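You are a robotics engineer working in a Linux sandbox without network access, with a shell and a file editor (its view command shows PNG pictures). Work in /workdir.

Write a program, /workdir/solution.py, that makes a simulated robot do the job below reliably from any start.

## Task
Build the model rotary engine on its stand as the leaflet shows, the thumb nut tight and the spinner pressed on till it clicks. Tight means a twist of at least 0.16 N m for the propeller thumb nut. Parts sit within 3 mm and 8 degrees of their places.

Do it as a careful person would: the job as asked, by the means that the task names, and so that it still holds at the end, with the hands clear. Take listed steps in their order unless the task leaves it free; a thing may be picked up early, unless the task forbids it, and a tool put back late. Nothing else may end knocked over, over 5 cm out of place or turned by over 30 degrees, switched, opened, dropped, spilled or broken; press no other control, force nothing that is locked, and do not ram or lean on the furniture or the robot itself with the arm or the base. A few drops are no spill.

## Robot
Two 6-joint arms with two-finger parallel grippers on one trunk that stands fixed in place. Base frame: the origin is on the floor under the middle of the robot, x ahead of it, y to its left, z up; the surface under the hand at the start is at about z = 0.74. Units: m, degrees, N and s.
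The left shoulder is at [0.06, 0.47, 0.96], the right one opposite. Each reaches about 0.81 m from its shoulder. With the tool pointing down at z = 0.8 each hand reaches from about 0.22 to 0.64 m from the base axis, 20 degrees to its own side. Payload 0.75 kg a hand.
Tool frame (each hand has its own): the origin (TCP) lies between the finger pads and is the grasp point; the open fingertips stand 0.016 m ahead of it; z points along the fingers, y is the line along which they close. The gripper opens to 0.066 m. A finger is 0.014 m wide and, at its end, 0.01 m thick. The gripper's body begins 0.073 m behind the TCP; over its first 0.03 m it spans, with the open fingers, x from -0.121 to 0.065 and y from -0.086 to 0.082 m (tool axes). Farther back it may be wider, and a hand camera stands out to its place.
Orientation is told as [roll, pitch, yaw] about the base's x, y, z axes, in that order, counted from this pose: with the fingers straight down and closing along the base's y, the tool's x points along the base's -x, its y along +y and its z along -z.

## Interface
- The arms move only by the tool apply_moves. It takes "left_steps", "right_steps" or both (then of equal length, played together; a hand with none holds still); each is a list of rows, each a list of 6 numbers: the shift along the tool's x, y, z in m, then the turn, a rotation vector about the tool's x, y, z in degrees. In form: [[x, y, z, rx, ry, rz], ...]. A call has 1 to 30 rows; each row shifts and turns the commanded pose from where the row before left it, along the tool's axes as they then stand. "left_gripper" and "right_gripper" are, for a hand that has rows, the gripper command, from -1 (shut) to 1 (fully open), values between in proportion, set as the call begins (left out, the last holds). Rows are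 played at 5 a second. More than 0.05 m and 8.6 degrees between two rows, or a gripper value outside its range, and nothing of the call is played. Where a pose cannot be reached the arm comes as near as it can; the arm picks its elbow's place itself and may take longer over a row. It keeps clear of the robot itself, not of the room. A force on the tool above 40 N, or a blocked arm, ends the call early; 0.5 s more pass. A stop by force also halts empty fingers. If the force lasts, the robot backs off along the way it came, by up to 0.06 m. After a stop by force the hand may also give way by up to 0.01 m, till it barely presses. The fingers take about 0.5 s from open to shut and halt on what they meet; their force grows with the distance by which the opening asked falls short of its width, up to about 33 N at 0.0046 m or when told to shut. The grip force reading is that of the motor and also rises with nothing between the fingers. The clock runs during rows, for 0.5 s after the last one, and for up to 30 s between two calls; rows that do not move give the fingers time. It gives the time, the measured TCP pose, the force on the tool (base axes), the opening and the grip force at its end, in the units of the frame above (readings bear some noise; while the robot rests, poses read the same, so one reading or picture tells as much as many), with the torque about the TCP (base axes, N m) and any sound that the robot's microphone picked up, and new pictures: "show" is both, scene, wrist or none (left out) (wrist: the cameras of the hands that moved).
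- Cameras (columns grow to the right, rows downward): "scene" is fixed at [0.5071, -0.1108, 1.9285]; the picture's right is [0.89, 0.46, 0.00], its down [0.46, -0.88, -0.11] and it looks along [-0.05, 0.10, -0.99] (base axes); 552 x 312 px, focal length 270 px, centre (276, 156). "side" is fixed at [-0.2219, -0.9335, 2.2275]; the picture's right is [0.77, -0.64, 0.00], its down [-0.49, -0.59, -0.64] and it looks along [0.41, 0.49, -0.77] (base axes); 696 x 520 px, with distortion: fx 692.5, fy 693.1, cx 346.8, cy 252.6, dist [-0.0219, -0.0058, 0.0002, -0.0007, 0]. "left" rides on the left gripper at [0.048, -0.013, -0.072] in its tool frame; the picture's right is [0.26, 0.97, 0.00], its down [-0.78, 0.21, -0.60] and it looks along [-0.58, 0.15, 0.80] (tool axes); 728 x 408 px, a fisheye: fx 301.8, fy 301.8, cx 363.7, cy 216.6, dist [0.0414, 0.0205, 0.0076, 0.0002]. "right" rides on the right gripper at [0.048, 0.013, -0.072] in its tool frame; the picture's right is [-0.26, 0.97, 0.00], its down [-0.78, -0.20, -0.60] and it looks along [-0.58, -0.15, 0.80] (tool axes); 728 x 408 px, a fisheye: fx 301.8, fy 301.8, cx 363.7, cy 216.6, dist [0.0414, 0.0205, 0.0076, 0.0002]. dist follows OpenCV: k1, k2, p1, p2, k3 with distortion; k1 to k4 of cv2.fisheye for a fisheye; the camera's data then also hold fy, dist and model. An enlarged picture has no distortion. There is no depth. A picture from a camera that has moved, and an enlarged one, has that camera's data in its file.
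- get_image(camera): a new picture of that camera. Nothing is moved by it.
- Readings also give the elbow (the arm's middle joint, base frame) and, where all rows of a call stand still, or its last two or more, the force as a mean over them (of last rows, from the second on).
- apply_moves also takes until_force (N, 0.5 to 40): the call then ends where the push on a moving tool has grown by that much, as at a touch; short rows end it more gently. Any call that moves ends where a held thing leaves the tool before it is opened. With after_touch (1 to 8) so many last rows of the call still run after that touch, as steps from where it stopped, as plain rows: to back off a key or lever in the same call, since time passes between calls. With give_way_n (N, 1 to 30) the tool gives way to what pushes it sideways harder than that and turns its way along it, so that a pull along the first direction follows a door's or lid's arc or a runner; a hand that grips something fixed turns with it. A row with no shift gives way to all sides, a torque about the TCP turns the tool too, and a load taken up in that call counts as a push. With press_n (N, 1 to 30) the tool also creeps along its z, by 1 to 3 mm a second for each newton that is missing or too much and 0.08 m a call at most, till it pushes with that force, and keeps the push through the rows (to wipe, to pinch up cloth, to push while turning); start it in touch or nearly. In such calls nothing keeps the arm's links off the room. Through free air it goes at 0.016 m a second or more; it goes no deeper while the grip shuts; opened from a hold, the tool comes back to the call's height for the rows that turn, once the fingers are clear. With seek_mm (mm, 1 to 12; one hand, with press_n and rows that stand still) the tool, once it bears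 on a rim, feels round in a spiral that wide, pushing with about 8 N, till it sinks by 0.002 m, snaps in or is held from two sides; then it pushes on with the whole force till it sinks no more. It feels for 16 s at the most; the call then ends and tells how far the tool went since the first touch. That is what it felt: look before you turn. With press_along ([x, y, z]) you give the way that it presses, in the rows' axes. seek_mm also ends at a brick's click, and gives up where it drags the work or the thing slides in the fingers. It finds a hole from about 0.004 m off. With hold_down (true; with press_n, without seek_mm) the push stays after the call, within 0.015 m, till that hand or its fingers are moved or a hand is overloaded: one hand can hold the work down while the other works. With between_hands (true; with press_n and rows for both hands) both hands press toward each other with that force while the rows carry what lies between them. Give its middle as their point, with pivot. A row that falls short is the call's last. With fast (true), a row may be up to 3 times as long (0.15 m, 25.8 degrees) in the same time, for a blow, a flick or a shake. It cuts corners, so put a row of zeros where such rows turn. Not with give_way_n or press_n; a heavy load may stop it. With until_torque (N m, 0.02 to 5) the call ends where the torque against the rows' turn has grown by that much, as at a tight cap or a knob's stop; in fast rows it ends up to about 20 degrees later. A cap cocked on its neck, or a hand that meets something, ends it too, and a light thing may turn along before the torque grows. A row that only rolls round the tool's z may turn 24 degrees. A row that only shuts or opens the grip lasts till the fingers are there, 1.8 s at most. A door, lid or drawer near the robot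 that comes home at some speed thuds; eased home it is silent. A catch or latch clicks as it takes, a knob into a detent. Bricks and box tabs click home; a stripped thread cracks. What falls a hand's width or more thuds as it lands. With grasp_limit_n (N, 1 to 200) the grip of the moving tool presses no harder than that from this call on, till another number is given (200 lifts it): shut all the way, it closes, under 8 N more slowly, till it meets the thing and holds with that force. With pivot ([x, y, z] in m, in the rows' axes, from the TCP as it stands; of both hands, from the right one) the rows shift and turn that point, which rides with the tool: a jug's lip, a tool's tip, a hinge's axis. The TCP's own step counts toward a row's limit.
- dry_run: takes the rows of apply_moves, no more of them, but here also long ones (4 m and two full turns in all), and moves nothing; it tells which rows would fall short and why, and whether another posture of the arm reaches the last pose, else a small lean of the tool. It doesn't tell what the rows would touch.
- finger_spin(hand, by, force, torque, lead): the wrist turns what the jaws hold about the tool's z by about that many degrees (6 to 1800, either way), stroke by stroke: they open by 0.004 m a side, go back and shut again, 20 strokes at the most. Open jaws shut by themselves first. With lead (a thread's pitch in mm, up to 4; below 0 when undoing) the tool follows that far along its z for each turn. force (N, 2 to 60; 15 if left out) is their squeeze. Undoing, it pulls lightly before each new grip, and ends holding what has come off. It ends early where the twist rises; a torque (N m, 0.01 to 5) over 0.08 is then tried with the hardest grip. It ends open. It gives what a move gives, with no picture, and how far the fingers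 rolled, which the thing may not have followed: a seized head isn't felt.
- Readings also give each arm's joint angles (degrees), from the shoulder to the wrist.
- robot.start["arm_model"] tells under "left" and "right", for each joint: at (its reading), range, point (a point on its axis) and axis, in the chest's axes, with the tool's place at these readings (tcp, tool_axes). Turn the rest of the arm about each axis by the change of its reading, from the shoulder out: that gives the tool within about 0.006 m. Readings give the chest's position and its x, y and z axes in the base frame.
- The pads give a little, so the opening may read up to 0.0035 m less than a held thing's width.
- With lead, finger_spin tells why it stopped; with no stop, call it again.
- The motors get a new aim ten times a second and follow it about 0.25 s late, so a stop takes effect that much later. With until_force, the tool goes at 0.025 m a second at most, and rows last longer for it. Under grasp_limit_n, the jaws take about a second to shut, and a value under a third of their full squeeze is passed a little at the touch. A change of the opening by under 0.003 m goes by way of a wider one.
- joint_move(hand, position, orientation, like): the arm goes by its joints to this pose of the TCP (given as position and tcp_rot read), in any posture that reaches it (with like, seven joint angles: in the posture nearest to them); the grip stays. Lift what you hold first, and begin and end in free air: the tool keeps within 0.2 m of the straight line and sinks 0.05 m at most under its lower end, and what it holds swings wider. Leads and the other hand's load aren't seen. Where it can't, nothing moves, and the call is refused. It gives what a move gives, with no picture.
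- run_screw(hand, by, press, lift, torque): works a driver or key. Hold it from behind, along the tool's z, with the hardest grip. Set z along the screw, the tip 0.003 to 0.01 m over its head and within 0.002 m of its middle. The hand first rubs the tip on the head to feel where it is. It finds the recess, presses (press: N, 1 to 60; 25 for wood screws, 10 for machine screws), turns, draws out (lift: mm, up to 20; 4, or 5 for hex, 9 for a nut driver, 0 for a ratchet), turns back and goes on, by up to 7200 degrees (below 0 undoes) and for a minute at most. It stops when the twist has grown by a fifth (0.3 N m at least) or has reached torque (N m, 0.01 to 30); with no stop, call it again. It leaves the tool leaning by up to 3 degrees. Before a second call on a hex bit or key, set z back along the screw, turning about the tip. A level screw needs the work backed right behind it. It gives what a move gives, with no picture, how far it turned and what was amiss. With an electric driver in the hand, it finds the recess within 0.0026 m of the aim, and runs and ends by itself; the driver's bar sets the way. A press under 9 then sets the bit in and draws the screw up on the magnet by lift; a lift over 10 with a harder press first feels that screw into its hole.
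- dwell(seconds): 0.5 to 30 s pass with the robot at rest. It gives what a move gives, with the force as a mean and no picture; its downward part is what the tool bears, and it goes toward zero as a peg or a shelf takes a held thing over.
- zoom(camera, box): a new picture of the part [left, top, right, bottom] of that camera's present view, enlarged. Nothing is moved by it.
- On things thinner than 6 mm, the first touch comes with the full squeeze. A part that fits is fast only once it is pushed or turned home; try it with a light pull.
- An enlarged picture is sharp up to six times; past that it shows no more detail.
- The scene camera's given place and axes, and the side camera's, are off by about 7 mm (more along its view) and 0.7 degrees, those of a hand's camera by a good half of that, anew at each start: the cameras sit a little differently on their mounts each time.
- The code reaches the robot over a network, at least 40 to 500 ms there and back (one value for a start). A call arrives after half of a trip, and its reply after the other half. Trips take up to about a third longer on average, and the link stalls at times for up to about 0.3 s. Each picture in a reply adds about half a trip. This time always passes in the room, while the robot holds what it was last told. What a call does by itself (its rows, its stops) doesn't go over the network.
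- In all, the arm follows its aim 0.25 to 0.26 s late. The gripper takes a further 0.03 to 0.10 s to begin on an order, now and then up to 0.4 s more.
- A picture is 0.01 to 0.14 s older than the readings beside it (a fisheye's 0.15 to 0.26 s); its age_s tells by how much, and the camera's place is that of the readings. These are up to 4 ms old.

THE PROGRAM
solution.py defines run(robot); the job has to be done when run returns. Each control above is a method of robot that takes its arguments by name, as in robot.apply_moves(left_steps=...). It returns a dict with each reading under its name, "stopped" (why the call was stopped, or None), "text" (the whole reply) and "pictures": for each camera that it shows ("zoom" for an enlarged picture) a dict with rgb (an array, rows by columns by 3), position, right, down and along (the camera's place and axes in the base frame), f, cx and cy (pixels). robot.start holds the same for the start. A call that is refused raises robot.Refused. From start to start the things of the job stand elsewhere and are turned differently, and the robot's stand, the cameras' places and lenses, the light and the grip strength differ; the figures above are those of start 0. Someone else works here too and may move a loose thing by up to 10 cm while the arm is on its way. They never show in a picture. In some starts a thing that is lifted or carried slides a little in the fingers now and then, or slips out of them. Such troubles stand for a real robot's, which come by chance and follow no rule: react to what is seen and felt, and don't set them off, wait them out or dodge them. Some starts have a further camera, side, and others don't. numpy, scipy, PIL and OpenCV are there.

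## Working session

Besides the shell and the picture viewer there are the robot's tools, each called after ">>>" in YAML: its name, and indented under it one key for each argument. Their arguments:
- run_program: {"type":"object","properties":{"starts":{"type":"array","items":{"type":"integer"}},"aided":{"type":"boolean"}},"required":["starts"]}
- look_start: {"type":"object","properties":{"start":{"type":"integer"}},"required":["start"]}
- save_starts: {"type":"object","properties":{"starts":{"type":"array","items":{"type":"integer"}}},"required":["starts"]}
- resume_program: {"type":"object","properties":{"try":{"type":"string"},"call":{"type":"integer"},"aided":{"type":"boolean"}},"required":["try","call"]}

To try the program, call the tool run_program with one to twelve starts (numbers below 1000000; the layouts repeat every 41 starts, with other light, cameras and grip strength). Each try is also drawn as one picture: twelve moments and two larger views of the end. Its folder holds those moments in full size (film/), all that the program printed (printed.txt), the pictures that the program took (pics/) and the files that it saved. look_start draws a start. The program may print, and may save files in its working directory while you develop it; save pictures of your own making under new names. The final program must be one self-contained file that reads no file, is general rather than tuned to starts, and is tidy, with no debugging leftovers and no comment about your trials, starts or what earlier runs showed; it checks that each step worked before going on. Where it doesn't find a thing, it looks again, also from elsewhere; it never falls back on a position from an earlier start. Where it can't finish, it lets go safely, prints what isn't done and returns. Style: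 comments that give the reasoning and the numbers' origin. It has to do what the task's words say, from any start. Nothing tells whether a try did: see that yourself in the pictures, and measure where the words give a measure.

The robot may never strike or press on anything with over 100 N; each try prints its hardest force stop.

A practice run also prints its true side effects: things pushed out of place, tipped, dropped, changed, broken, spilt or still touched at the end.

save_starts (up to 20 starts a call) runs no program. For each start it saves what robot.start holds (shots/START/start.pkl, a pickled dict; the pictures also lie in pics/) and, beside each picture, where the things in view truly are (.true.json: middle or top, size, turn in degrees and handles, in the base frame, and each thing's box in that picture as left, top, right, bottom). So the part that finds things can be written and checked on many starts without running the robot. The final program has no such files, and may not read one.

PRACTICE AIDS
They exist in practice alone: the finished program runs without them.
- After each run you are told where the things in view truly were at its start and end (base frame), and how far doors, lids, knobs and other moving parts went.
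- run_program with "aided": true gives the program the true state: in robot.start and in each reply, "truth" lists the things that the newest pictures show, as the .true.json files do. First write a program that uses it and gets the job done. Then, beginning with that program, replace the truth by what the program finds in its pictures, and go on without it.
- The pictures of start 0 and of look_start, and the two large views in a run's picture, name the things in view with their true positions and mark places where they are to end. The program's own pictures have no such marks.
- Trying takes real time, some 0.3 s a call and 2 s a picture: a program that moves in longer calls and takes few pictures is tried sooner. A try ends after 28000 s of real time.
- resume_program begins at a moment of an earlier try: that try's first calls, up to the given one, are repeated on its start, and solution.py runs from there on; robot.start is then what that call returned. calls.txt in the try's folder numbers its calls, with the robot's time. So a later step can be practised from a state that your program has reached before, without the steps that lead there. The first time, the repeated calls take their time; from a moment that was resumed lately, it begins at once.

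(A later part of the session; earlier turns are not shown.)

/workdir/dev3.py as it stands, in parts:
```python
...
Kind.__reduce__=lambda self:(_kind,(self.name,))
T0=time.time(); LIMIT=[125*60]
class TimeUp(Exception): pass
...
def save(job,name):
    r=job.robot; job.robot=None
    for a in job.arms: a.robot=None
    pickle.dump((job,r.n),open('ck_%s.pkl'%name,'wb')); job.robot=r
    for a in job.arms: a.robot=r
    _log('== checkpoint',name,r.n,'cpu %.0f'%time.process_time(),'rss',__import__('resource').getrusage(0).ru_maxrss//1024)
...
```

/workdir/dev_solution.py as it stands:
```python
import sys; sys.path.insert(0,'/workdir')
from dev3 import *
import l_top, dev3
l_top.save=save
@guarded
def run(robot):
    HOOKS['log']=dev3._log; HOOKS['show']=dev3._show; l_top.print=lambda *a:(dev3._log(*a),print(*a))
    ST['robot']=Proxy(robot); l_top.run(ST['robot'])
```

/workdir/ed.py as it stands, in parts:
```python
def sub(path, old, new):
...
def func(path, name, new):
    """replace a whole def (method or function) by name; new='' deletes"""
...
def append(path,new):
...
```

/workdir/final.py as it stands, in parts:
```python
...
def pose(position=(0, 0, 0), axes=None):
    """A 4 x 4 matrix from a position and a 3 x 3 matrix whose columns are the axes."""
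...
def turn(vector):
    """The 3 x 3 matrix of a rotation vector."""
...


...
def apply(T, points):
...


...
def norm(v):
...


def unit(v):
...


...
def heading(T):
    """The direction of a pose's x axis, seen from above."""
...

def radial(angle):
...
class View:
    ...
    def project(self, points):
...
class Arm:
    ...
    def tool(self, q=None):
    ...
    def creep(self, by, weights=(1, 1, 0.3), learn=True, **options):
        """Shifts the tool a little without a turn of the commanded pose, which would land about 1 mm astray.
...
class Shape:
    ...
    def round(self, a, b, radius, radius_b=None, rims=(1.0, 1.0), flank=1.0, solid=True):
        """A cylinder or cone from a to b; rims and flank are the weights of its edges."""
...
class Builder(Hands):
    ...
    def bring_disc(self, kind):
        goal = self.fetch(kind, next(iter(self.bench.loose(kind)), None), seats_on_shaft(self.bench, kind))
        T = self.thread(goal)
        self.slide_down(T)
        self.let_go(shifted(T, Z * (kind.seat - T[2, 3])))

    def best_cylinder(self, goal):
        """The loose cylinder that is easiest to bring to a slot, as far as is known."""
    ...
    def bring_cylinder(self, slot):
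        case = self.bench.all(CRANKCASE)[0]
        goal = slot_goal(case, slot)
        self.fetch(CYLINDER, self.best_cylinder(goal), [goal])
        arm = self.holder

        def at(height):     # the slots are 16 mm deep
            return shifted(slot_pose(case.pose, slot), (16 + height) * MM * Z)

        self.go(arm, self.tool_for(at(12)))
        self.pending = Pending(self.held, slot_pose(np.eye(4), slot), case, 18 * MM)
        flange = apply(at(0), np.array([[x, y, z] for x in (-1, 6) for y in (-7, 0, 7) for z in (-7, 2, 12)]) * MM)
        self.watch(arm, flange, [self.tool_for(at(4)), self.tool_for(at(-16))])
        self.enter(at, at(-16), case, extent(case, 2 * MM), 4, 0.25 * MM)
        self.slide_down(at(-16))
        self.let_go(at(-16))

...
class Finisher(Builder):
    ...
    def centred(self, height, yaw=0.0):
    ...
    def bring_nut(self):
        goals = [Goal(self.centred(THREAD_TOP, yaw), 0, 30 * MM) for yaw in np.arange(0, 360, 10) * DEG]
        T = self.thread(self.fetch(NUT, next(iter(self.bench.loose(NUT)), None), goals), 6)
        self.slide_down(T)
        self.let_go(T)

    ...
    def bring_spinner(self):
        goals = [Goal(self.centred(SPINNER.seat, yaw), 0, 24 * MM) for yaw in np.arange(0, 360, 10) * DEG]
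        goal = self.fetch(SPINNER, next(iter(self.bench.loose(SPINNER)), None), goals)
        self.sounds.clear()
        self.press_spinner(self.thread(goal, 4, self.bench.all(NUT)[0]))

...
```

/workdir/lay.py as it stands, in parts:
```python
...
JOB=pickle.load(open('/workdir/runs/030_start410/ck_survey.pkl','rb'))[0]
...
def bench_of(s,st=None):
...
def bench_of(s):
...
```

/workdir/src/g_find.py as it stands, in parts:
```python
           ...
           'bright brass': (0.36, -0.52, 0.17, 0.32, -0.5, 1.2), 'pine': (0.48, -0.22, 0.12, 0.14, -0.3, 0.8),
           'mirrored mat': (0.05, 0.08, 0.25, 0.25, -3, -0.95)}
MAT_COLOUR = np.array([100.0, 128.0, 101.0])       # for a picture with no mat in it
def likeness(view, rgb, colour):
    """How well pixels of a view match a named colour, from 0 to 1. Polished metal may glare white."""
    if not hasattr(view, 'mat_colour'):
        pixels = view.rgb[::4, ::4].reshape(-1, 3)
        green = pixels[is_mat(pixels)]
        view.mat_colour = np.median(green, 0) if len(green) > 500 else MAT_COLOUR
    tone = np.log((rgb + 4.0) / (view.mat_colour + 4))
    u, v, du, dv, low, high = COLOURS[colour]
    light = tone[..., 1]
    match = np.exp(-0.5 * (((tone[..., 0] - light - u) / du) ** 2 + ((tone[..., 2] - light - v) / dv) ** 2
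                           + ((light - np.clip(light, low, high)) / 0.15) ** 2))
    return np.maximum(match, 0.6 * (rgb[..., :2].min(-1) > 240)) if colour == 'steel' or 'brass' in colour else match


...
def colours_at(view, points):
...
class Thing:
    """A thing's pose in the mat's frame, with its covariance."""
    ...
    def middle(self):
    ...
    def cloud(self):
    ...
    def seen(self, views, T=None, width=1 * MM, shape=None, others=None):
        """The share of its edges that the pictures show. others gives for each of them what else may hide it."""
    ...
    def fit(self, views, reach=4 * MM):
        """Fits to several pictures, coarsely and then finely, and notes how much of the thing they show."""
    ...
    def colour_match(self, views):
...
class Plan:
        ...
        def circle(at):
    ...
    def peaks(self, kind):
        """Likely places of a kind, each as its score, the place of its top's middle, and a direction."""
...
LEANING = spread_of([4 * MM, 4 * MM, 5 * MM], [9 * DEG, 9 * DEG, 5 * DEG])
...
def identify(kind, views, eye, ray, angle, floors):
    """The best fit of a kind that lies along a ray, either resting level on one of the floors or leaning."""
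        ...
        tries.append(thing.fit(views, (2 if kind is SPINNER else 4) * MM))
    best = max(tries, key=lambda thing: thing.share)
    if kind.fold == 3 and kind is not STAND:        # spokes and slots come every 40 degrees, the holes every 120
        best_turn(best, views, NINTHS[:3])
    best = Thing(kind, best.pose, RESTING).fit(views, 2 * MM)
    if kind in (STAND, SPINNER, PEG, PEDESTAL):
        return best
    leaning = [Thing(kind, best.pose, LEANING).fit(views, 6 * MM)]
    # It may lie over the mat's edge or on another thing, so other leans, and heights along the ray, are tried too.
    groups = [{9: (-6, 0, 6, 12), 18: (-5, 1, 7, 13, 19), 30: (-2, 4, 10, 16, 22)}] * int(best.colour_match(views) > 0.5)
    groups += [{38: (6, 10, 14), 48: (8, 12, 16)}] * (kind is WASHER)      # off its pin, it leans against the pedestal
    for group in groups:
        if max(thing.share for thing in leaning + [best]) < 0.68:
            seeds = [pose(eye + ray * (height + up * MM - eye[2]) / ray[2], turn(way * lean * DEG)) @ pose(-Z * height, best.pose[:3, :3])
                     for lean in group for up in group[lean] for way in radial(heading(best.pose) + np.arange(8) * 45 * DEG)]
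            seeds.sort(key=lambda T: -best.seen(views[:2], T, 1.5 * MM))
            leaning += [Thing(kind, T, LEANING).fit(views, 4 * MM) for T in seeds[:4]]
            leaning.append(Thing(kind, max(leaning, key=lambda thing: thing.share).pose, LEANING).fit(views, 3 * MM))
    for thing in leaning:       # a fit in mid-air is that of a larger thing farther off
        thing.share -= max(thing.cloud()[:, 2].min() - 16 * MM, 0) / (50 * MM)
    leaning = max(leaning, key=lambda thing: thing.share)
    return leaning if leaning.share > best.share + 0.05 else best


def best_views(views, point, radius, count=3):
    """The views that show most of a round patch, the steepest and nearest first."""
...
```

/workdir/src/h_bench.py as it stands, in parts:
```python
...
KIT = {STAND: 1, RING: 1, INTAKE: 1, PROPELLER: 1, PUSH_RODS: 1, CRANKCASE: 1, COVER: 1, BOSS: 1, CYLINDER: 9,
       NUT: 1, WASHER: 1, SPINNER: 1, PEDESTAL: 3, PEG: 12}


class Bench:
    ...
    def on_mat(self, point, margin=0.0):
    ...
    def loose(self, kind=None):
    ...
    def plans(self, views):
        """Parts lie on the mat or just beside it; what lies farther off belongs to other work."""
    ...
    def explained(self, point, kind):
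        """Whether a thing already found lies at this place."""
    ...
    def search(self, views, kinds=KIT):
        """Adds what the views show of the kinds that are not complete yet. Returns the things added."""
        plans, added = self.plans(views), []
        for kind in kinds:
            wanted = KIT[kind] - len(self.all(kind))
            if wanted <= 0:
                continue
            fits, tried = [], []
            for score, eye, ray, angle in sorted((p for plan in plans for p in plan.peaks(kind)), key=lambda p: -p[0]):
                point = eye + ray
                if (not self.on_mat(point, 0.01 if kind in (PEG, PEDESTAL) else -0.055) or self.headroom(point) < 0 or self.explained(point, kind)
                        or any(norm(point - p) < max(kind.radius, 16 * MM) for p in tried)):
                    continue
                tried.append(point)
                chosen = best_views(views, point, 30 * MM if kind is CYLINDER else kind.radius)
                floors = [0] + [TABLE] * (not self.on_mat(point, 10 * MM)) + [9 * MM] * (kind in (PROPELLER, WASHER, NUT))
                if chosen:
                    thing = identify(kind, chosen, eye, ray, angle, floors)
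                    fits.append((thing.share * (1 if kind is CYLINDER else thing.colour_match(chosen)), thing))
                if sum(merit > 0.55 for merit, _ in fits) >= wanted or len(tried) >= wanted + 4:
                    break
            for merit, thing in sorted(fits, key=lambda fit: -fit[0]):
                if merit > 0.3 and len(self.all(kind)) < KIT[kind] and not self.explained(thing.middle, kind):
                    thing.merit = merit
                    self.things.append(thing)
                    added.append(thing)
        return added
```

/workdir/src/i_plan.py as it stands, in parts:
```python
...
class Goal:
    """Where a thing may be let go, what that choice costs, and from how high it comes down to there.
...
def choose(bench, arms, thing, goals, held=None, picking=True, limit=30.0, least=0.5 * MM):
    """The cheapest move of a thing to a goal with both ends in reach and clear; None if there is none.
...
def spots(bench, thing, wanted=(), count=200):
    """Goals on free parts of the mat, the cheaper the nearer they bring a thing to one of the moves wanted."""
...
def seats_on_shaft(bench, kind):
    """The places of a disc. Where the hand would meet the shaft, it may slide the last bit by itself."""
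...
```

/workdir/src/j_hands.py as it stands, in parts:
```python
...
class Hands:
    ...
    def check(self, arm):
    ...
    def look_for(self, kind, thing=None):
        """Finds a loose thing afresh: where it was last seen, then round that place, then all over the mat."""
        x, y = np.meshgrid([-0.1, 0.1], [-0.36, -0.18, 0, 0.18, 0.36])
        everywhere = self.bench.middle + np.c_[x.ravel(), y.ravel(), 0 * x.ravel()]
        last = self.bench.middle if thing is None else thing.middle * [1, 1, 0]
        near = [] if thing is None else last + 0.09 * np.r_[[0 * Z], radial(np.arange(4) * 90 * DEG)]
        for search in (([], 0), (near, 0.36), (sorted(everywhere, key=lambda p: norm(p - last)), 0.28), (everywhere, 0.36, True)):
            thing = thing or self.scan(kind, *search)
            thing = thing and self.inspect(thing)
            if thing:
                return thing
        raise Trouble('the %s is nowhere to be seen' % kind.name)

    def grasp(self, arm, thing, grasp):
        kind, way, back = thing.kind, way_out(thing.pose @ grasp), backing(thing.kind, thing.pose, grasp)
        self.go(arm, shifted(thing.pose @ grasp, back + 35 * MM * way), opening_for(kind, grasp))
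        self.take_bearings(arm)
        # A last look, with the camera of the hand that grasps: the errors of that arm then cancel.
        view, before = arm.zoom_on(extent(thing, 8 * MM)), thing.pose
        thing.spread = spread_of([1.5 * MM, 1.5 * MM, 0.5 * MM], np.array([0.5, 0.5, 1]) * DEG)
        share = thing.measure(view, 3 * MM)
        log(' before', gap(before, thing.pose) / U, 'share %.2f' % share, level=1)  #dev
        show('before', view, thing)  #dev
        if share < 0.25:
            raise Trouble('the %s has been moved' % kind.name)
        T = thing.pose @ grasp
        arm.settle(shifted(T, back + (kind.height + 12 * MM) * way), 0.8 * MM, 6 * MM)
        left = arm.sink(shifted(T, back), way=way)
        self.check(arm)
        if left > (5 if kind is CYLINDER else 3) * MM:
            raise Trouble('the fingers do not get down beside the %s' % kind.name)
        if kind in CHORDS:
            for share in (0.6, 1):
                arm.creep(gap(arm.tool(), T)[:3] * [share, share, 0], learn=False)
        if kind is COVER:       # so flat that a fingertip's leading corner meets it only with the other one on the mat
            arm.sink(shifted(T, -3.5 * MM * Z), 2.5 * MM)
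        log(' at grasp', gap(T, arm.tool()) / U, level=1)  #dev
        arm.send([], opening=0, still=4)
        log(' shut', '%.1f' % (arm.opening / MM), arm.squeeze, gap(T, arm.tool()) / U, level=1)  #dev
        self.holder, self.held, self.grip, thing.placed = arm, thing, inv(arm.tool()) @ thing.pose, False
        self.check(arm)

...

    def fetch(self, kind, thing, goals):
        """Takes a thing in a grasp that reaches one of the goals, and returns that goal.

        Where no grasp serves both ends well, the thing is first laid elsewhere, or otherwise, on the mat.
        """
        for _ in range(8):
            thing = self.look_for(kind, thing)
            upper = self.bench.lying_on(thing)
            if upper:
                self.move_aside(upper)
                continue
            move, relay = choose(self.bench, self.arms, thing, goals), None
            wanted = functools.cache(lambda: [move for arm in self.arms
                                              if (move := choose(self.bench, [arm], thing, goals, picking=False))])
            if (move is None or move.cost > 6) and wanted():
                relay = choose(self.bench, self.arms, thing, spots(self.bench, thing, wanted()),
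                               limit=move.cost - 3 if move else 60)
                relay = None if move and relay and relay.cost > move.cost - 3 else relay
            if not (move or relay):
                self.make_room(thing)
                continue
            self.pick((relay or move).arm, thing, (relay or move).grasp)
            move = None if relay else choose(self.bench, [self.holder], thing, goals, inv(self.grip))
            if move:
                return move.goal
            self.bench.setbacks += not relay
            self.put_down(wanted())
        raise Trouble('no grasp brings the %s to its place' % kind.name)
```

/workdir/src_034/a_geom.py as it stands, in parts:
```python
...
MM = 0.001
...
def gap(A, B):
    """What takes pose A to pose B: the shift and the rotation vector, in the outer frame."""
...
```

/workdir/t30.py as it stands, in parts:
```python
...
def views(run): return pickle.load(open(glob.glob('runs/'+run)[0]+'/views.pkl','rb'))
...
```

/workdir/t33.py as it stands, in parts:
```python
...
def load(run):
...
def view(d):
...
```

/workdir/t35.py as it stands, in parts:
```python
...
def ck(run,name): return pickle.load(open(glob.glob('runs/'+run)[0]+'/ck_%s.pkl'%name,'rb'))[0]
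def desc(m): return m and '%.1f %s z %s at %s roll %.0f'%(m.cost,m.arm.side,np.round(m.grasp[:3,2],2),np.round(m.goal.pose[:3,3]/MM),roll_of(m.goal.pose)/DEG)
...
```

```bash
cd /workdir && cat > p3.py <<'EOF'
from ed import *
sub('j_hands','''        last = self.bench.middle if thing is None else thing.middle * [1, 1, 0]
''','''        last = self.bench.middle if thing is None else thing.middle * [1, 1, 0]
        thing = min(self.bench.loose(kind), key=lambda known: norm(known.middle - last) - (known is thing), default=None)
''')
sub('j_hands','''    def fetch(self, kind, thing, goals):''','''    def fetch(self, kind, goals, thing=None):''')
sub('k_build','''self.fetch(kind, next(iter(self.bench.loose(kind)), None), seats_on_shaft(self.bench, kind))''','''self.fetch(kind, seats_on_shaft(self.bench, kind))''')
sub('k_build','''self.fetch(CYLINDER, self.best_cylinder(goal), [goal])''','''self.fetch(CYLINDER, [goal], self.best_cylinder(goal))''')
sub('l_top','''self.fetch(NUT, next(iter(self.bench.loose(NUT)), None), goals)''','''self.fetch(NUT, goals)''')
sub('l_top','''self.fetch(SPINNER, next(iter(self.bench.loose(SPINNER)), None), goals)''','''self.fetch(SPINNER, goals)''')
sub('j_hands','''        near = [] if thing is None else last''','''        last = last if thing is None else thing.middle * [1, 1, 0]
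        near = [] if thing is None else last''')
EOF
python3 p3.py; cat > t51.py <<'EOF'
from t33 import *
from t35 import ck,desc
def plan(job,t):
    b=job.bench; goals=seats_on_shaft(b,t.kind); m=choose(b,job.arms,t,goals); print(' direct',desc(m))
    w=[m for a in job.arms if (m:=choose(b,[a],t,goals,picking=False))]; print(' wanted',[desc(m) for m in w],[np.round(apply(m.grasp,TIP)/MM,1) for m in w])
    r=choose(b,job.arms,t,spots(b,t,w),limit=60); print(' relay',desc(r),r and r.goal.then and r.goal.then.arm.side)
    if r:
        t.pose=r.goal.seat; print(' then',desc(choose(b,job.arms,t,goals)))
job=ck('034*537','propeller'); plan(job,job.bench.loose(WASHER)[0])
job=ck('034*554','propeller'); n=unit(np.array([.51,.47,.72])); R=turn(unit(np.cross(Z,n))*np.arccos(n[2]))
t=Thing(WASHER,pose([.426,-.330,0],R),None); t.pose[2,3]-=t.cloud()[:,2].min(); job.bench.things.append(t); print(t.middle/MM); plan(job,t)
for run in ('034*545','035*554','033*531','034*533'):
    L,cks=load(run); job=cks[0][0]; V=[view(d) for d in L[:12]]; b=job.bench; b.things=[]; t0=time.time(); b.search(V)
    print(run,'%.0fs'%(time.time()-t0),len(b.things),[(t.kind.name[:6],np.round(t.pose[:3,3]/MM),round(t.tilt/DEG),round(float(t.merit),2)) for t in b.things if t.kind in (NUT,WASHER,SPINNER,PEDESTAL)])
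EOF
python3 t51.py
```

```text
 direct None
 wanted ['7.3 right z [-0.66 -0.38 -0.64] at [505. 121. 122.] roll -0', '1.0 left z [ 0.43  0.25 -0.87] at [505. 121. 122.] roll -0'] [array([-4. , -2.3,  6.1]), array([2.6, 1.5, 3.4])]
 relay 3.0 right z [-0.27 -0.32 -0.91] at [ 375. -105.    0.] roll 0 left
 then 1.3 left z [ 0.47  0.17 -0.87] at [505. 121. 122.] roll -0
[ 427.02 -329.06   13.92]
 direct 0.7 right z [ 0.44  0.37 -0.82] at [505.  21. 122.] roll -0
 wanted ['1.4 right z [-0.63 -0.11 -0.77] at [505.  21. 122.] roll 0', '1.0 left z [ 0.47  0.17 -0.87] at [505.  21. 122.] roll 0'] [array([-3.8, -0.7,  4.8]), array([2.8, 1. , 3.4])]
 relay 3.5 right z [ 0.13  0.11 -0.98] at [ 415. -325.    2.] roll 0 right
 then 1.8 right z [-0.64  0.   -0.77] at [505.  21. 122.] roll 0
034*545 41s 26 [('thumb ', array([ 421., -232.,   16.]), 10, 0.41), ('spinne', array([ 345., -272.,   -0.]), 0, 0.68)]
035*554 39s 26 [('thumb ', array([ 393., -422.,   -9.]), 11, 0.9), ('washer', array([ 424., -331.,   12.]), 43, 0.33), ('spinne', array([564., -83.,   0.]), 0, 0.81), ('pedest', array([343.,  20.,  -0.]), 0, 0.65), ('pedest', array([ 358., -111.,   -1.]), 0, 0.3)]
033*531 38s 24 [('thumb ', array([ 332., -287.,    0.]), 0, 0.83), ('spinne', array([ 625., -183.,    0.]), 0, 0.84), ('pedest', array([342.,  21.,   0.]), 0, 0.6)]
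034*533 32s 27 [('thumb ', array([ 348., -244.,   -1.]), 8, 0.92), ('washer', array([ 420., -335.,    9.]), 0, 0.87), ('spinne', array([ 353., -192.,    0.]), 0, 0.57)]
```

```bash
cd /workdir && cat > p4.py <<'EOF'
from ed import *
sub('h_bench','''                floors = [0] + [TABLE] * (not self.on_mat(point, 10 * MM)) + [9 * MM] * (kind in (PROPELLER, WASHER, NUT))
                if chosen:
                    thing = identify(kind, chosen, eye, ray, angle, floors)
                    fits.append((thing.share * (1 if kind is CYLINDER else thing.colour_match(chosen)), thing))
                if sum(merit > 0.55 for merit, _ in fits) >= wanted or len(tried) >= wanted + 4:
                    break
            for merit, thing in sorted(fits, key=lambda fit: -fit[0]):
                if merit > 0.3 and len(self.all(kind)) < KIT[kind] and not self.explained(thing.middle, kind):
                    thing.merit = merit
                    self.things.append(thing)
''','''                floors = [0] + [TABLE] * (not self.on_mat(point, 10 * MM)) + [9 * MM] * (kind in (PROPELLER, WASHER, NUT))

                def rated(guess):
                    thing = identify(guess, chosen, eye, ray, angle, floors)
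                    return thing.share * (1 if guess is CYLINDER else thing.colour_match(chosen)), thing

                merit, thing = rated(kind) if chosen else (0, None)
                if merit > 0.3 and not (kind in LOOKALIKES and rated(LOOKALIKES[kind])[0] > merit):
                    fits.append((merit, thing))
                if sum(merit > 0.55 for merit, _ in fits) >= wanted or len(tried) >= wanted + 4:
                    break
            for merit, thing in sorted(fits, key=lambda fit: -fit[0]):
                if len(self.all(kind)) < KIT[kind] and not self.explained(thing.middle, kind):
                    thing.merit = merit  #dev
                    self.things.append(thing)
''')
sub('h_bench','''PEDESTAL: 3, PEG: 12}
''','''PEDESTAL: 3, PEG: 12}
LOOKALIKES = {NUT: WASHER, WASHER: NUT}     # in a lamp's glare, both are white rings
''')
EOF
python3 p4.py; cat > t52.py <<'EOF'
from t33 import *
for run in sys.argv[1:]:
    L,cks=load(run); job=cks[0][0]; V=[view(d) for d in L[:12]]; b=job.bench; b.things=[t for t in b.things if t.kind not in (NUT,WASHER)]; t0=time.time(); b.search(V,[NUT,WASHER])
    print(run,'%.0fs'%(time.time()-t0),len(b.things),[(t.kind.name[:6],np.round(t.pose[:3,3]/MM),round(t.tilt/DEG),round(float(t.merit),2)) for t in b.things if t.kind in (NUT,WASHER)],flush=True)
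EOF
python3 t52.py '034*545' '035*554' '033*531' '034*533' '034*547' '034*563' & python3 t52.py '035*503' '035*514' '035*540' '033*497' '033*493' '034*552'; wait
```

```text
034*545 5s 23 [('washer', array([ 420., -235.,    9.]), 0, 0.88)]
035*503 6s 28 [('thumb ', array([305., -50.,  -0.]), 0, 0.78), ('washer', array([ 422., -173.,    0.]), 0, 0.88)]
035*514 7s 25 [('thumb ', array([ 426., -304.,    0.]), 0, 0.59), ('washer', array([ 460., -375.,    9.]), 0, 0.86)]
035*554 8s 26 [('thumb ', array([ 393., -422.,   -9.]), 11, 0.9), ('washer', array([ 424., -331.,   12.]), 43, 0.33)]
033*531 6s 24 [('thumb ', array([ 332., -287.,    0.]), 0, 0.83)]
035*540 7s 27 [('thumb ', array([ 370., -409.,   -2.]), 6, 0.95), ('washer', array([ 420., -335.,    9.]), 0, 0.82)]
034*533 5s 26 [('thumb ', array([ 348., -244.,   -1.]), 8, 0.92), ('washer', array([ 420., -335.,    9.]), 0, 0.87)]
033*497 8s 24 [('thumb ', array([446., -11.,   0.]), 0, 0.87), ('washer', array([ 460., -375.,    9.]), 0, 0.86)]
033*493 5s 25 [('thumb ', array([ 342., -364.,    0.]), 0, 0.96), ('washer', array([ 422., -334.,    0.]), 0, 0.89)]
034*547 9s 25 [('thumb ', array([ 350., -143.,    1.]), 0, 0.51), ('washer', array([ 420., -335.,    9.]), 0, 0.84)]
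034*552 6s 21 [('thumb ', array([469.,  66.,   0.]), 0, 0.79), ('washer', array([ 440., -175.,    9.]), 0, 0.87)]
034*563 7s 24 [('thumb ', array([ 468., -461.,   -8.]), 11, 0.84), ('washer', array([ 420., -375.,    9.]), 1, 0.84)]
```

```bash
cd /workdir && cat > t53.py <<'EOF'
from t33 import *
L,cks=load('034*545'); job=cks[0][0]; b=job.bench; b.things=[t for t in b.things if t.kind not in (NUT,WASHER)]
V=[view(d) for d in L[:12]]; b.search(V,[WASHER]); print(b.middle)
S=[(i,view(d)) for i,d in enumerate(L) if d['tag']=='scan' and d['call']>cks[-1][1]][:15]
b=cks[-1][0].bench; b.things=[t for t in b.things if t.kind not in (NUT,WASHER)]; P=None
for i,v in S[5:]:
    f=b.search([v],[NUT])
    if f: print(i,f[0].middle/MM,f[0].tilt/DEG,f[0].merit,f[0].share); P=f[0].middle; b.things.remove(f[0])
if P is not None:
  row=[]
  for v in best_views(V,P,.015)+best_views([v for _,v in S],P,.015,1):
    c=v.project(apply(inv(v.pose),P)); s=v.f*0.04/norm(v.pose[:3,3]-P)
    M=np.array([[150/s,0,150-c[0]*150/s],[0,150/s,150-c[1]*150/s]]); row.append(cv2.warpAffine(v.rgb,M,(300,300),flags=cv2.INTER_CUBIC))
    print([(round(float(s),2),np.round((e+r)[:2]/MM)) for s,e,r,a in b.plans([v])[0].peaks(NUT) if norm(e+r-P)<0.03])
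  from PIL import Image; Image.fromarray(np.hstack(row)).save('v/a.png')
EOF
python3 t53.py
```

```text
[0.47 0.12 0.  ]
```

```bash
cd /workdir && cat > t53.py <<'EOF'
from t33 import *
L,cks=load('034*545'); job=cks[0][0]; b=job.bench
V=[view(d) for d in L[:6]]
from PIL import Image
W=[]
for v in V:
    pl=b.plans([v])[0]; im=np.zeros((520,1000,3),np.uint8); o=np.round((pl.origin-(b.middle[:2]-[.26,.5]))/MM).astype(int); a=(pl.rgb*pl.valid[...,None]).astype(np.uint8)
    x0,y0=max(o[0],0),max(o[1],0); a=a[x0-o[0]:,y0-o[1]:][:520-x0,:1000-y0]; im[x0:x0+a.shape[0],y0:y0+a.shape[1]]=a; W.append(im[:,:500])
print(b.middle[:2]-[.26,.5])
Image.fromarray(np.hstack([W[0],W[5],W[1]])).save('v/a.png')
for v in V: print([(round(float(s),2),np.round((e+r)[:2]/MM)) for s,e,r,a in b.plans([v])[0].peaks(NUT)])
EOF
python3 t53.py
```

```text
[ 0.21 -0.38]
[(0.27, array([365., -94.])), (0.26, array([377., -79.])), (0.3, array([ 409., -316.])), (0.46, array([ 421., -233.]))]
[]
[(0.36, array([434., 233.]))]
[]
[]
[]
```

View /workdir/v/a.png

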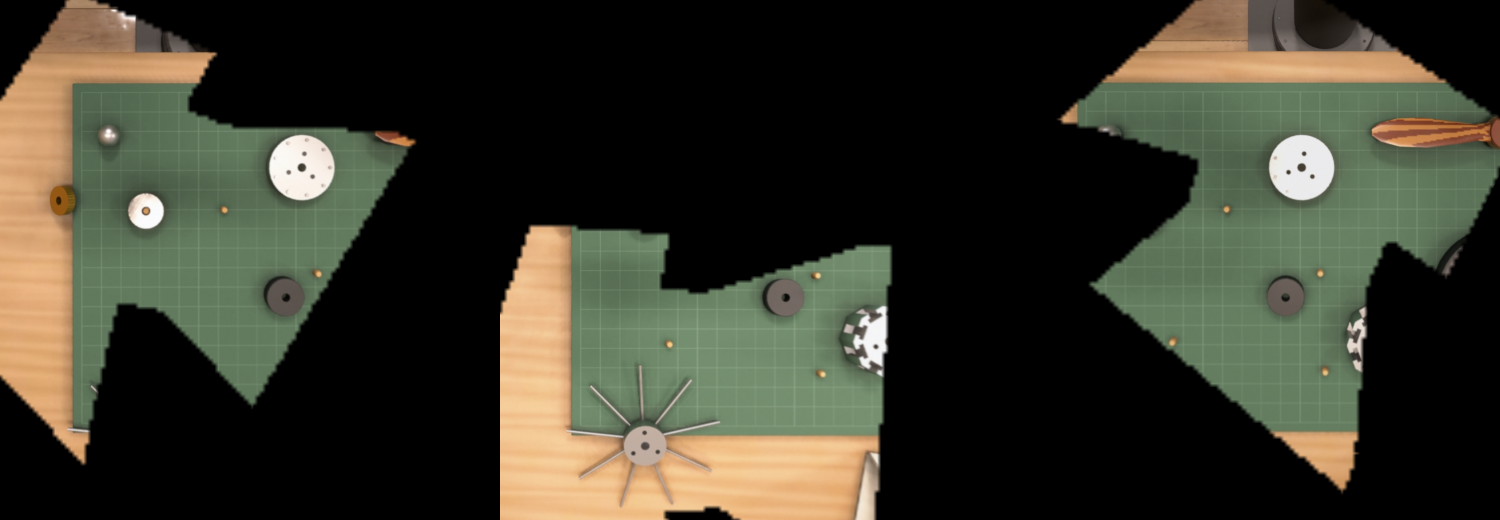

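```bash
cd /workdir && cat > t54.py <<'EOF'
from t33 import *
from PIL import Image
row=[]
for run,P in (('034*545',[.409,-.316,.005]),('034*547',[.35,-.143,.007]),('035*514',[.426,-.304,.007]),('035*563',[.468,-.461,0]),('035*554',[.393,-.422,0])):
    P=np.array(P); L,cks=load(run); job=cks[0][0]; b=job.bench
    V=best_views([view(d) for d in L[:12]],P,.015); v=V[0]
    s,e,r,a=min(b.plans([v])[0].peaks(NUT),key=lambda p:norm(p[1]+p[2]-P))
    t=identify(NUT,V,e,r,0,[0,TABLE,.009]); print(run,len(V),'%.2f'%s,np.round(t.pose[:3,3]/MM),round(t.tilt/DEG),'%.2f %.2f'%(t.share,t.colour_match(V)))
    rgb=colours_at(v,apply(t.pose,.009*radial(np.arange(12)*.52)+Z*.0135)); tone=np.log((rgb+4.)/(v.mat_colour+4)); print('   ',np.round(np.percentile(np.c_[tone[:,0]-tone[:,1],tone[:,2]-tone[:,1],tone[:,1]],[20,80],axis=0),2).tolist())
    c=v.project(apply(inv(v.pose),P)); s=v.f*0.03/norm(v.pose[:3,3]-P)
    M=np.array([[130/s,0,130-c[0]*130/s],[0,130/s,130-c[1]*130/s]]); row.append(cv2.warpAffine(v.rgb,M,(260,260),flags=cv2.INTER_CUBIC))
Image.fromarray(np.hstack(row)).save('v/a.png'); print(TABLE)
EOF
python3 t54.py
```

```text
034*545 1 0.30 [ 410. -315.   -5.] 7 0.41 0.29
    [[0.49, -1.13, -0.32], [0.69, -0.91, -0.25]]
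034*547 3 0.56 [ 350. -143.    1.] 0 0.86 0.59
    [[0.27, 0.17, 0.59], [0.27, 0.18, 0.6]]
035*514 2 0.77 [ 426. -304.    0.] 0 0.87 0.68
    [[0.26, 0.12, 0.4], [0.26, 0.14, 0.4]]
035*563 2 0.69 [ 468. -461.   -7.] 11 0.84 1.00
    [[0.29, -0.45, 0.44], [0.36, -0.27, 0.52]]
035*554 1 0.66 [ 393. -422.   -9.] 11 0.90 1.00
    [[0.27, -0.34, 0.48], [0.3, -0.21, 0.51]]
-0.009000000000000001
```

View /workdir/v/a.png

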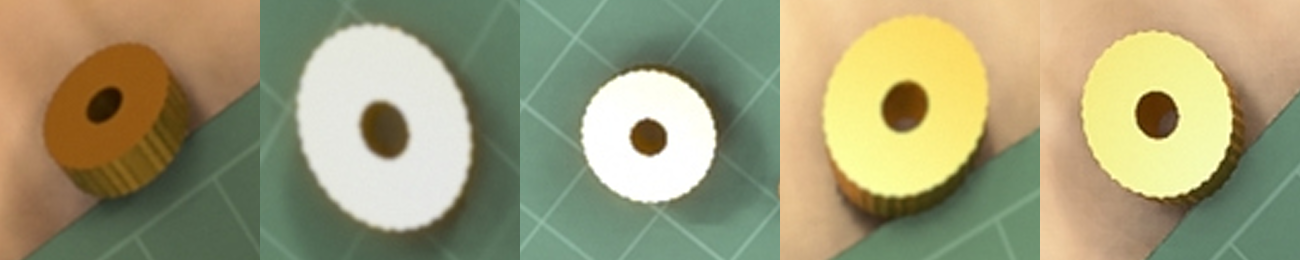

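```bash
cd /workdir && cat > p5.py <<'EOF'
from ed import *
sub('g_find','''           'mirrored mat':''','''           'dull brass': (0.58, -1.0, 0.16, 0.25, -0.9, 0.3), 'mirrored mat':''')
sub('g_find','''    return np.maximum(match, 0.6 * (rgb[..., :2].min(-1) > 240))''','''    if colour == 'bright brass':        # tilted, it no longer mirrors the lamps
        match = np.maximum(match, likeness(view, rgb, 'dull brass'))
    return np.maximum(match, 0.6 * (rgb[..., :2].min(-1) > 240))''')
sub('g_find','''30: (-2, 4, 10, 16, 22)}''','''30: (-7, -2, 4, 10, 16, 22)}''')
EOF
python3 p5.py; python3 t54.py;  python3 t52.py '034*545' '034*547' '035*514'; cat > t55.py <<'EOF'
from t33 import *
from t35 import ck,desc
job=ck('034*545','propeller'); b=job.bench; L,cks=load('034*545'); b.things=[t for t in b.things if t.kind not in (NUT,WASHER)]
t=b.search([view(d) for d in L[:12]],[NUT])[0]
goals = [Goal(job.centred(THREAD_TOP, yaw), 0, 30 * MM) for yaw in np.arange(0, 360, 10) * DEG]
print(desc(choose(b,job.arms,t,goals)),desc(choose(b,job.arms,t,spots(b,t))))
EOF
python3 t55.py
```

```text
034*545 1 0.52 [ 410. -319.   -0.] 0 0.43 1.00
    [[0.62, -1.15, -0.3], [0.7, -1.03, -0.28]]
034*547 3 0.56 [ 350. -143.    1.] 0 0.86 0.59
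    [[0.27, 0.17, 0.59], [0.27, 0.18, 0.6]]
035*514 2 0.77 [ 426. -304.    0.] 0 0.87 0.68
    [[0.26, 0.12, 0.4], [0.26, 0.14, 0.4]]
035*563 2 0.69 [ 468. -461.   -7.] 11 0.84 1.00
    [[0.29, -0.45, 0.44], [0.36, -0.27, 0.52]]
035*554 1 0.66 [ 393. -422.   -9.] 11 0.90 1.00
    [[0.27, -0.34, 0.48], [0.3, -0.21, 0.51]]
-0.009000000000000001
034*545 8s 24 [('thumb ', array([ 410., -319.,   -0.]), 0, 0.43), ('washer', array([ 420., -235.,    9.]), 0, 0.88)]
034*547 11s 25 [('thumb ', array([ 350., -143.,    1.]), 0, 0.51), ('washer', array([ 420., -335.,    9.]), 0, 0.84)]
035*514 7s 25 [('thumb ', array([ 426., -304.,    0.]), 0, 0.59), ('washer', array([ 460., -375.,    9.]), 0, 0.86)]
5.4 right z [ 0.13 -0.75 -0.64] at [505. 120. 135.] roll 0 0.1 right z [ 0.  0. -1.] at [ 415. -285.    0.] roll 0
```

```bash
cd /workdir && cat > t56.py <<'EOF'
from t33 import *
L,cks=load('034*545'); job=cks[0][0]; b=job.bench; P=np.array([.409,-.316,.005]); v=view(L[0]); eye=v.pose[:3,3]; print(unit(eye-P),norm(eye-P))
s,e,r,a=min(b.plans([v])[0].peaks(NUT),key=lambda p:norm(p[1]+p[2]-P)); print((e+r)/MM)
th=Thing(NUT,pose(P),None); h=NUT.height; out=[]
for l in (10,20,30,40,50):
  for w in np.arange(12)*30:
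    for z in (4,10):
      for dx,dy in itertools.product((-3,0,3),repeat=2):
        T=pose(e+r*(z*MM-e[2])/r[2]+[dx*MM,dy*MM,0],turn(radial(w*DEG)*l*DEG))@pose(-Z*h); out.append((th.seen([v],T,1.5*MM),l,w,z,dx,dy,T))
out.sort(key=lambda o:-o[0])
for o in out[:6]:
    t=Thing(NUT,o[-1],LEANING).fit([v],4*MM); print('%.2f'%o[0],o[1:-1],np.round(t.pose[:3,3]/MM),round(t.tilt/DEG),np.round(t.pose[:3,2],2),'%.2f'%t.share,'top',np.round(apply(t.pose,Z*h)/MM))
EOF
python3 t56.py
```

```text
[-0.09  0.17  0.98] 0.36579711162020334
[ 410. -320.   10.]
0.50 (10, np.int64(240), 10, 0, 0) [ 412. -322.   -3.] 10 [-0.12  0.13  0.98] 0.47 top [ 410. -320.   10.]
0.48 (10, np.int64(210), 10, 0, 0) [ 411. -322.   -3.] 9 [-0.06  0.14  0.99] 0.46 top [ 410. -320.   10.]
0.47 (10, np.int64(240), 4, 0, 0) [ 412. -322.   -5.] 11 [-0.13  0.13  0.98] 0.46 top [ 410. -320.    8.]
0.46 (10, np.int64(180), 10, 0, 0) [ 411. -322.   -3.] 9 [-0.05  0.15  0.99] 0.46 top [ 410. -320.   10.]
0.45 (10, np.int64(270), 10, 0, 0) [ 412. -322.   -3.] 10 [-0.13  0.13  0.98] 0.47 top [ 410. -320.   10.]
0.45 (10, np.int64(210), 4, 0, 0) [ 411. -322.   -5.] 8 [-0.05  0.13  0.99] 0.45 top [ 410. -320.    8.]
```

```bash
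cd /workdir && cat >> t56.py <<'EOF'
print()
from PIL import Image
row=[]
for l in (20,30,40):
  best=None
  for z in (4,10):
    for dx,dy in itertools.product((-2,0,2),(-7,-5,-3)):
      for w in (-20,0,20):
        T=pose(e+r*(z*MM-e[2])/r[2]+[dx*MM,dy*MM,0],turn(radial(w*DEG)*l*DEG))@pose(-Z*h); sc=th.seen([v],T,1.5*MM)
        if best is None or sc>best[0]: best=(sc,dx,dy,w,T)
  t=Thing(NUT,best[-1],LEANING).fit([v],3*MM); print(l,best[:-1],np.round(t.pose[:3,3]/MM),round(t.tilt/DEG),np.round(t.pose[:3,2],2),'%.2f'%t.share,'top',np.round(apply(t.pose,Z*h)/MM))
  c=v.project(apply(inv(v.pose),P)); s=v.f*0.03/norm(v.pose[:3,3]-P); k=200/s
  im=cv2.warpAffine(v.rgb,np.array([[k,0,200-c[0]*k],[0,k,200-c[1]*k]]),(400,400),flags=cv2.INTER_CUBIC)
  for rad,z in ((14.9,13.5),(14.9,4.5),(4.35,13.5)):
    for p in (v.project(apply(inv(v.pose)@t.pose,(rad*radial(np.arange(40)*9*DEG)+Z*z)*MM))-c)*k+200: cv2.circle(im,tuple(np.int32(p)),1,(0,0,255),-1)
  row.append(im)
Image.fromarray(np.hstack(row)).save('v/a.png')
EOF
python3 t56.py | tail -3
```

```text
20 (np.float64(0.3970067474729761), 0, -3, -20) [ 411. -314.   -4.] 41 [ 0.   -0.66  0.75] 0.88 top [ 411. -323.    6.]
30 (np.float64(0.4344691710287826), 0, -3, 0) [ 411. -313.   -4.] 41 [ 0.   -0.66  0.75] 0.88 top [ 411. -322.    7.]
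40 (np.float64(0.40198388541257474), 0, -3, 0) [ 411. -313.   -3.] 42 [ 0.   -0.66  0.75] 0.87 top [ 411. -322.    7.]
```

View /workdir/v/a.png

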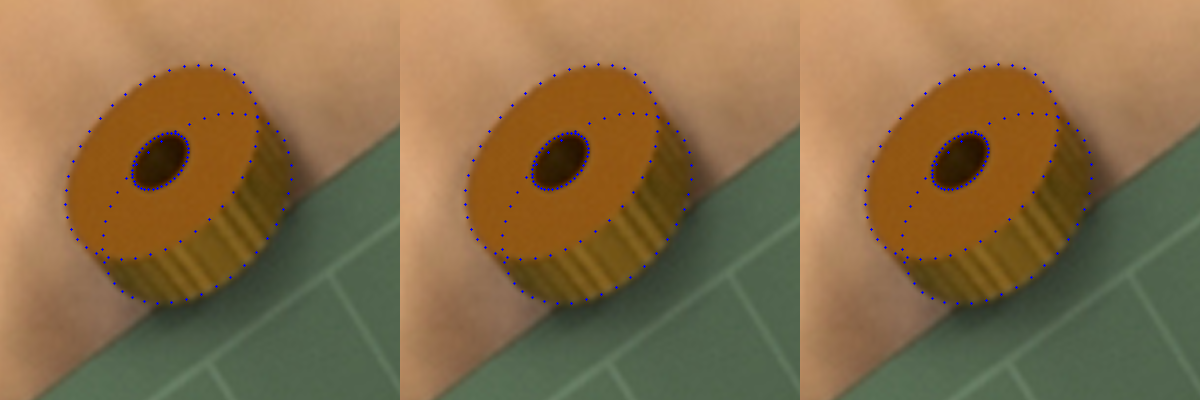

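```bash
cd /workdir && cat > p6.py <<'EOF'
from ed import *
import re
s=open('src/g_find.py').read()
a=s.index("    # It may lie over the mat's edge or on another thing, so other leans"); b=s.index("            seeds.sort(key=lambda T: -best.seen(views[:2], T, 1.5 * MM))")
s=s[:a]+'''    # It may lie over the mat's edge or on another thing, so other leans, and heights along the ray, are tried too.
    # A small disc may even lean steeply, and the ray then meets its middle and not its top.
    coloured = best.colour_match(views) > 0.5
    groups = [(height, {9: (-6, 0, 6, 12), 18: (-5, 1, 7, 13, 19), 30: (-2, 4, 10, 16, 22)})] * int(coloured)
    groups += [(height / 2, {36: (-3, 3, 9), 46: (-2, 5, 12)})] * int(kind is WASHER or coloured and kind in (NUT, BOSS))
    for met, ups in groups:
        if max(thing.share for thing in leaning + [best]) < 0.68:
            seeds = [pose(eye + ray * (met + up * MM - eye[2]) / ray[2], turn(way * lean * DEG)) @ pose(-Z * met, best.pose[:3, :3])
                     for lean in ups for up in ups[lean] for way in radial(heading(best.pose) + np.arange(8) * 45 * DEG)]
'''+s[b:]
open('src/g_find.py','w').write(s)
EOF
python3 p6.py; python3 t54.py | grep -v '\[\['; python3 t49.py; python3 t55.py
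```

```text
034*545 1 0.52 [ 410. -319.   -0.] 0 0.43 1.00
034*547 3 0.56 [ 350. -143.    1.] 0 0.86 0.59
035*514 2 0.77 [ 426. -304.    0.] 0 0.87 0.68
035*563 2 0.69 [ 468. -461.   -7.] 11 0.84 1.00
035*554 1 0.66 [ 393. -422.   -9.] 11 0.90 1.00
-0.009000000000000001
[('thumb ', array([ 393., -424.,   -3.]))]
358 [-0.18 -0.03  0.98] [(0.22, array([ 426., -330.]))] [ 426. -330.    8.] tilt 44 z [0.51 0.46 0.72] share 0.74 col 0.55
377 [-0.19 -0.02  0.98] [(0.22, array([ 426., -330.]))] [ 426. -330.    8.] tilt 43 z [0.5  0.47 0.73] share 0.72 col 0.55
396 [-0.18 -0.02  0.98] [(0.23, array([ 427., -329.]))] [ 426. -330.    7.] tilt 43 z [0.51 0.46 0.73] share 0.74 col 0.55
415 [-0.18 -0.02  0.98] [(0.23, array([ 426., -330.]))] [ 426. -330.    7.] tilt 43 z [0.5  0.47 0.73] share 0.75 col 0.55
434 [-0.18 -0.02  0.98] [(0.23, array([ 426., -330.]))] [ 426. -330.    6.] tilt 43 z [0.51 0.46 0.73] share 0.75 col 0.55
453 [-0.19 -0.02  0.98] [(0.22, array([ 427., -329.]))] [ 427. -330.    6.] tilt 43 z [0.5  0.47 0.73] share 0.73 col 0.55
5.4 right z [ 0.13 -0.75 -0.64] at [505. 120. 135.] roll 0 0.1 right z [ 0.  0. -1.] at [ 415. -285.    0.] roll 0
```

```bash
cd /workdir && cat > t57.py <<'EOF'
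from t33 import *
L,cks=load('034*545'); job=cks[0][0]; b=job.bench; P=np.array([.409,-.316,.005]); v=view(L[0])
s,e,r,a=min(b.plans([v])[0].peaks(NUT),key=lambda p:norm(p[1]+p[2]-P)); th=Thing(NUT,pose(P),None); met=NUT.height/2
for width in (1.5,2.5):
  out=[]
  for l,ups in {36: (-3, 3, 9), 46: (-2, 5, 12)}.items():
    for up in ups:
      for w in np.arange(8)*45:
        T=pose(e+r*(met+up*MM-e[2])/r[2],turn(radial(w*DEG)*l*DEG))@pose(-Z*met); out.append((th.seen([v],T,width*MM),l,int(w),up,T))
  out.sort(key=lambda o:-o[0])
  for o in out[:8]+[o for o in out if o[2]==0][:3]:
    t=Thing(NUT,o[-1],LEANING).fit([v],4*MM); print('%.2f'%o[0],o[1:-1],np.round(t.pose[:3,3]/MM),round(t.tilt/DEG),np.round(t.pose[:3,2],2),'%.2f'%t.share)
  print()
EOF
python3 t57.py
```

```text
0.38 (36, 180, -3) [ 411. -326.    1.] 43 [-0.12  0.67  0.73] 0.44
0.36 (36, 180, 3) [ 411. -326.    4.] 44 [-0.12  0.68  0.72] 0.44
0.35 (46, 180, -2) [ 411. -326.    2.] 43 [-0.12  0.68  0.73] 0.43
0.33 (46, 180, 5) [ 411. -326.    5.] 44 [-0.12  0.68  0.72] 0.44
0.33 (36, 180, 9) [ 411. -322.    4.] 31 [-0.13  0.5   0.86] 0.41
0.32 (46, 180, 12) [ 411. -325.    9.] 45 [-0.12  0.69  0.71] 0.43
0.24 (36, 90, -3) [ 407. -322.   -6.] 24 [0.39 0.12 0.91] 0.29
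0.24 (46, 225, 5) [ 415. -324.   -4.] 46 [-0.52  0.5   0.7 ] 0.35
0.16 (36, 0, 3) [ 410. -313.   -3.] 42 [ 0.   -0.66  0.75] 0.87
0.16 (36, 0, 9) [ 410. -313.   -1.] 42 [ 0.   -0.66  0.75] 0.88
0.16 (36, 0, -3) [ 411. -314.   -4.] 41 [ 0.   -0.66  0.75] 0.87

0.51 (36, 180, -3) [ 411. -326.    1.] 43 [-0.12  0.67  0.73] 0.44
0.49 (36, 180, 3) [ 411. -326.    4.] 44 [-0.12  0.68  0.72] 0.44
0.47 (36, 180, 9) [ 411. -322.    4.] 31 [-0.13  0.5   0.86] 0.41
0.47 (46, 180, -2) [ 411. -326.    2.] 43 [-0.12  0.68  0.73] 0.43
0.46 (46, 180, 5) [ 411. -326.    5.] 44 [-0.12  0.68  0.72] 0.44
0.45 (46, 180, 12) [ 411. -325.    9.] 45 [-0.12  0.69  0.71] 0.43
0.36 (46, 225, -2) [ 416. -324.   -7.] 45 [-0.54  0.47  0.7 ] 0.37
0.35 (46, 225, 5) [ 415. -324.   -4.] 46 [-0.52  0.5   0.7 ] 0.35
0.26 (36, 0, 9) [ 410. -313.   -1.] 42 [ 0.   -0.66  0.75] 0.88
0.25 (36, 0, 3) [ 410. -313.   -3.] 42 [ 0.   -0.66  0.75] 0.87
0.24 (36, 0, -3) [ 411. -314.   -4.] 41 [ 0.   -0.66  0.75] 0.87
```

```bash
cd /workdir && cat > p7.py <<'EOF'
s=open('src/g_find.py').read()
a=s.index("            seeds = [pose(eye + ray * (met + up"); b=s.index("            leaning.append(Thing(kind, max(leaning")
s=s[:a]+'''            for way in radial(heading(best.pose) + np.arange(8) * 45 * DEG):
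                seeds = [pose(eye + ray * (met + up * MM - eye[2]) / ray[2], turn(way * lean * DEG)) @ pose(-Z * met, best.pose[:3, :3])
                         for lean in ups for up in ups[lean]]
                leaning.append(Thing(kind, max(seeds, key=lambda T: best.seen(views[:2], T, 1.5 * MM)), LEANING).fit(views, 4 * MM))
'''+s[b:]
open('src/g_find.py','w').write(s)
EOF
python3 p7.py; python3 t54.py | grep -v '\[\['; python3 t49.py | tail -3; python3 t55.py; cat > t58.py <<'EOF'
from t33 import *
for run in sys.argv[1:]:
    L,cks=load(run); job=cks[0][0]; V=[view(d) for d in L[:12]]; b=job.bench; old=b.things; b.things=[]; t0=time.time(); b.search(V)
    d=lambda t:'%s %s t%.0f m%.2f'%(t.kind.name[:9],np.round(t.middle/MM),t.tilt/DEG,t.merit)
    same=lambda a,c:a.kind is c.kind and norm(a.middle-c.middle)<2*MM and norm(a.pose[:3,2]-c.pose[:3,2])<0.06
    print(run,'%.0fs'%(time.time()-t0),'NEW',[d(t) for t in b.things if t.kind not in (PEG,PEDESTAL) and not any(same(t,o) for o in old)],'OLD',[d(o) for o in old if o.kind not in (PEG,PEDESTAL) and not any(same(t,o) for t in b.things)],flush=True)
EOF
python3 t58.py '034*545' '034*547' '035*563' '035*496' & python3 t58.py '035*554' '035*514' '035*540' '033*531'; wait
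```

```text
034*545 1 0.52 [ 411. -313.   -3.] 42 0.87 1.00
034*547 3 0.56 [ 350. -143.    1.] 0 0.86 0.59
035*514 2 0.77 [ 426. -304.    0.] 0 0.87 0.68
035*563 2 0.69 [ 468. -461.   -7.] 11 0.84 1.00
035*554 1 0.66 [ 393. -422.   -9.] 11 0.90 1.00
-0.009000000000000001
415 [-0.18 -0.02  0.98] [(0.23, array([ 426., -330.]))] [ 426. -330.    6.] tilt 43 z [0.5  0.47 0.73] share 0.75 col 0.55
434 [-0.18 -0.02  0.98] [(0.23, array([ 426., -330.]))] [ 426. -330.    7.] tilt 43 z [0.51 0.46 0.73] share 0.75 col 0.55
453 [-0.19 -0.02  0.98] [(0.22, array([ 427., -329.]))] [ 427. -330.    6.] tilt 43 z [0.5  0.47 0.73] share 0.73 col 0.55
4.6 right z [-0.   -0.77 -0.64] at [505. 120. 135.] roll 0 0.6 right z [-0.   -0.26 -0.97] at [ 415. -285.    0.] roll 0
034*545 45s NEW ['thumb nut [ 411. -318.    2.] t42 m0.87', 'washer [ 420. -235.   11.] t0 m0.88'] OLD ['thumb nut [ 416. -236.   48.] t10 m0.62']
035*554 48s NEW ['washer [ 425. -330.   13.] t42 m0.33'] OLD []
035*514 50s NEW [] OLD []
034*547 55s NEW [] OLD []
035*540 48s NEW [] OLD []
035*563 49s NEW [] OLD []
035*496 40s NEW [] OLD []
033*531 46s NEW [] OLD []
```

```bash
cd /workdir && cat > p8.py <<'EOF'
from ed import *
sub('j_hands','''                arm.creep(gap(arm.tool(), T)[:3] * [share, share, 0], learn=False)
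''','''                arm.creep(gap(arm.tool(), T)[:3] * [share, share, 0], learn=False)
                self.check(arm)
''')
EOF
python3 p8.py; sed -i 's/LIMIT=\[125\*60\]/LIMIT=[122*60]/' dev3.py; cp dev_solution.py solution.py; rm -rf src_036; cp -r src src_036; cat > t59.py <<'EOF'
from lay import *
for s in (8,10,11,21,28,31,39,4,13):
    b=bench_of(s); t=b.all(COVER)[0]; b.things=[x for x in b.things if x.kind in (STAND,COVER,PUSH_RODS,BOSS,PROPELLER)]
    d=lambda m:m and '%.1f %s p%.0f at %s'%(m.cost,m.arm.side,np.degrees(np.arccos(-m.grasp[2,2])),np.round(m.goal.pose[:2,3]/MM))
    w=[m for a in JOB.arms if (m:=choose(b,[a],t,seats_on_shaft(b,COVER),picking=False))]
    print(s,np.round(t.middle/MM),d(choose(b,JOB.arms,t,spots(b,t,w),limit=60)),flush=True)
EOF
python3 t59.py; grep -n "CHORDS\[" src/*.py
```

```text
8 [ 329. -269.    5.] 1.5 right p0 at [ 335. -105.]
10 [ 485. -104.    5.] 1.6 right p0 at [415. -25.]
11 [ 334. -204.    5.] 1.6 right p0 at [ 335. -105.]
21 [ 435. -174.    5.] 1.6 right p0 at [375. -25.]
28 [436. -92.   5.] 3.0 right p10 at [455.  -5.]
31 [ 367. -244.    5.] 2.3 right p5 at [455. -25.]
39 [ 433. -116.    5.] 1.5 right p0 at [335. -85.]
4 [485. -54.   5.] 1.6 right p5 at [315. -65.]
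13 [600. -97.   5.] 6.4 right p20 at [375.  95.]
```

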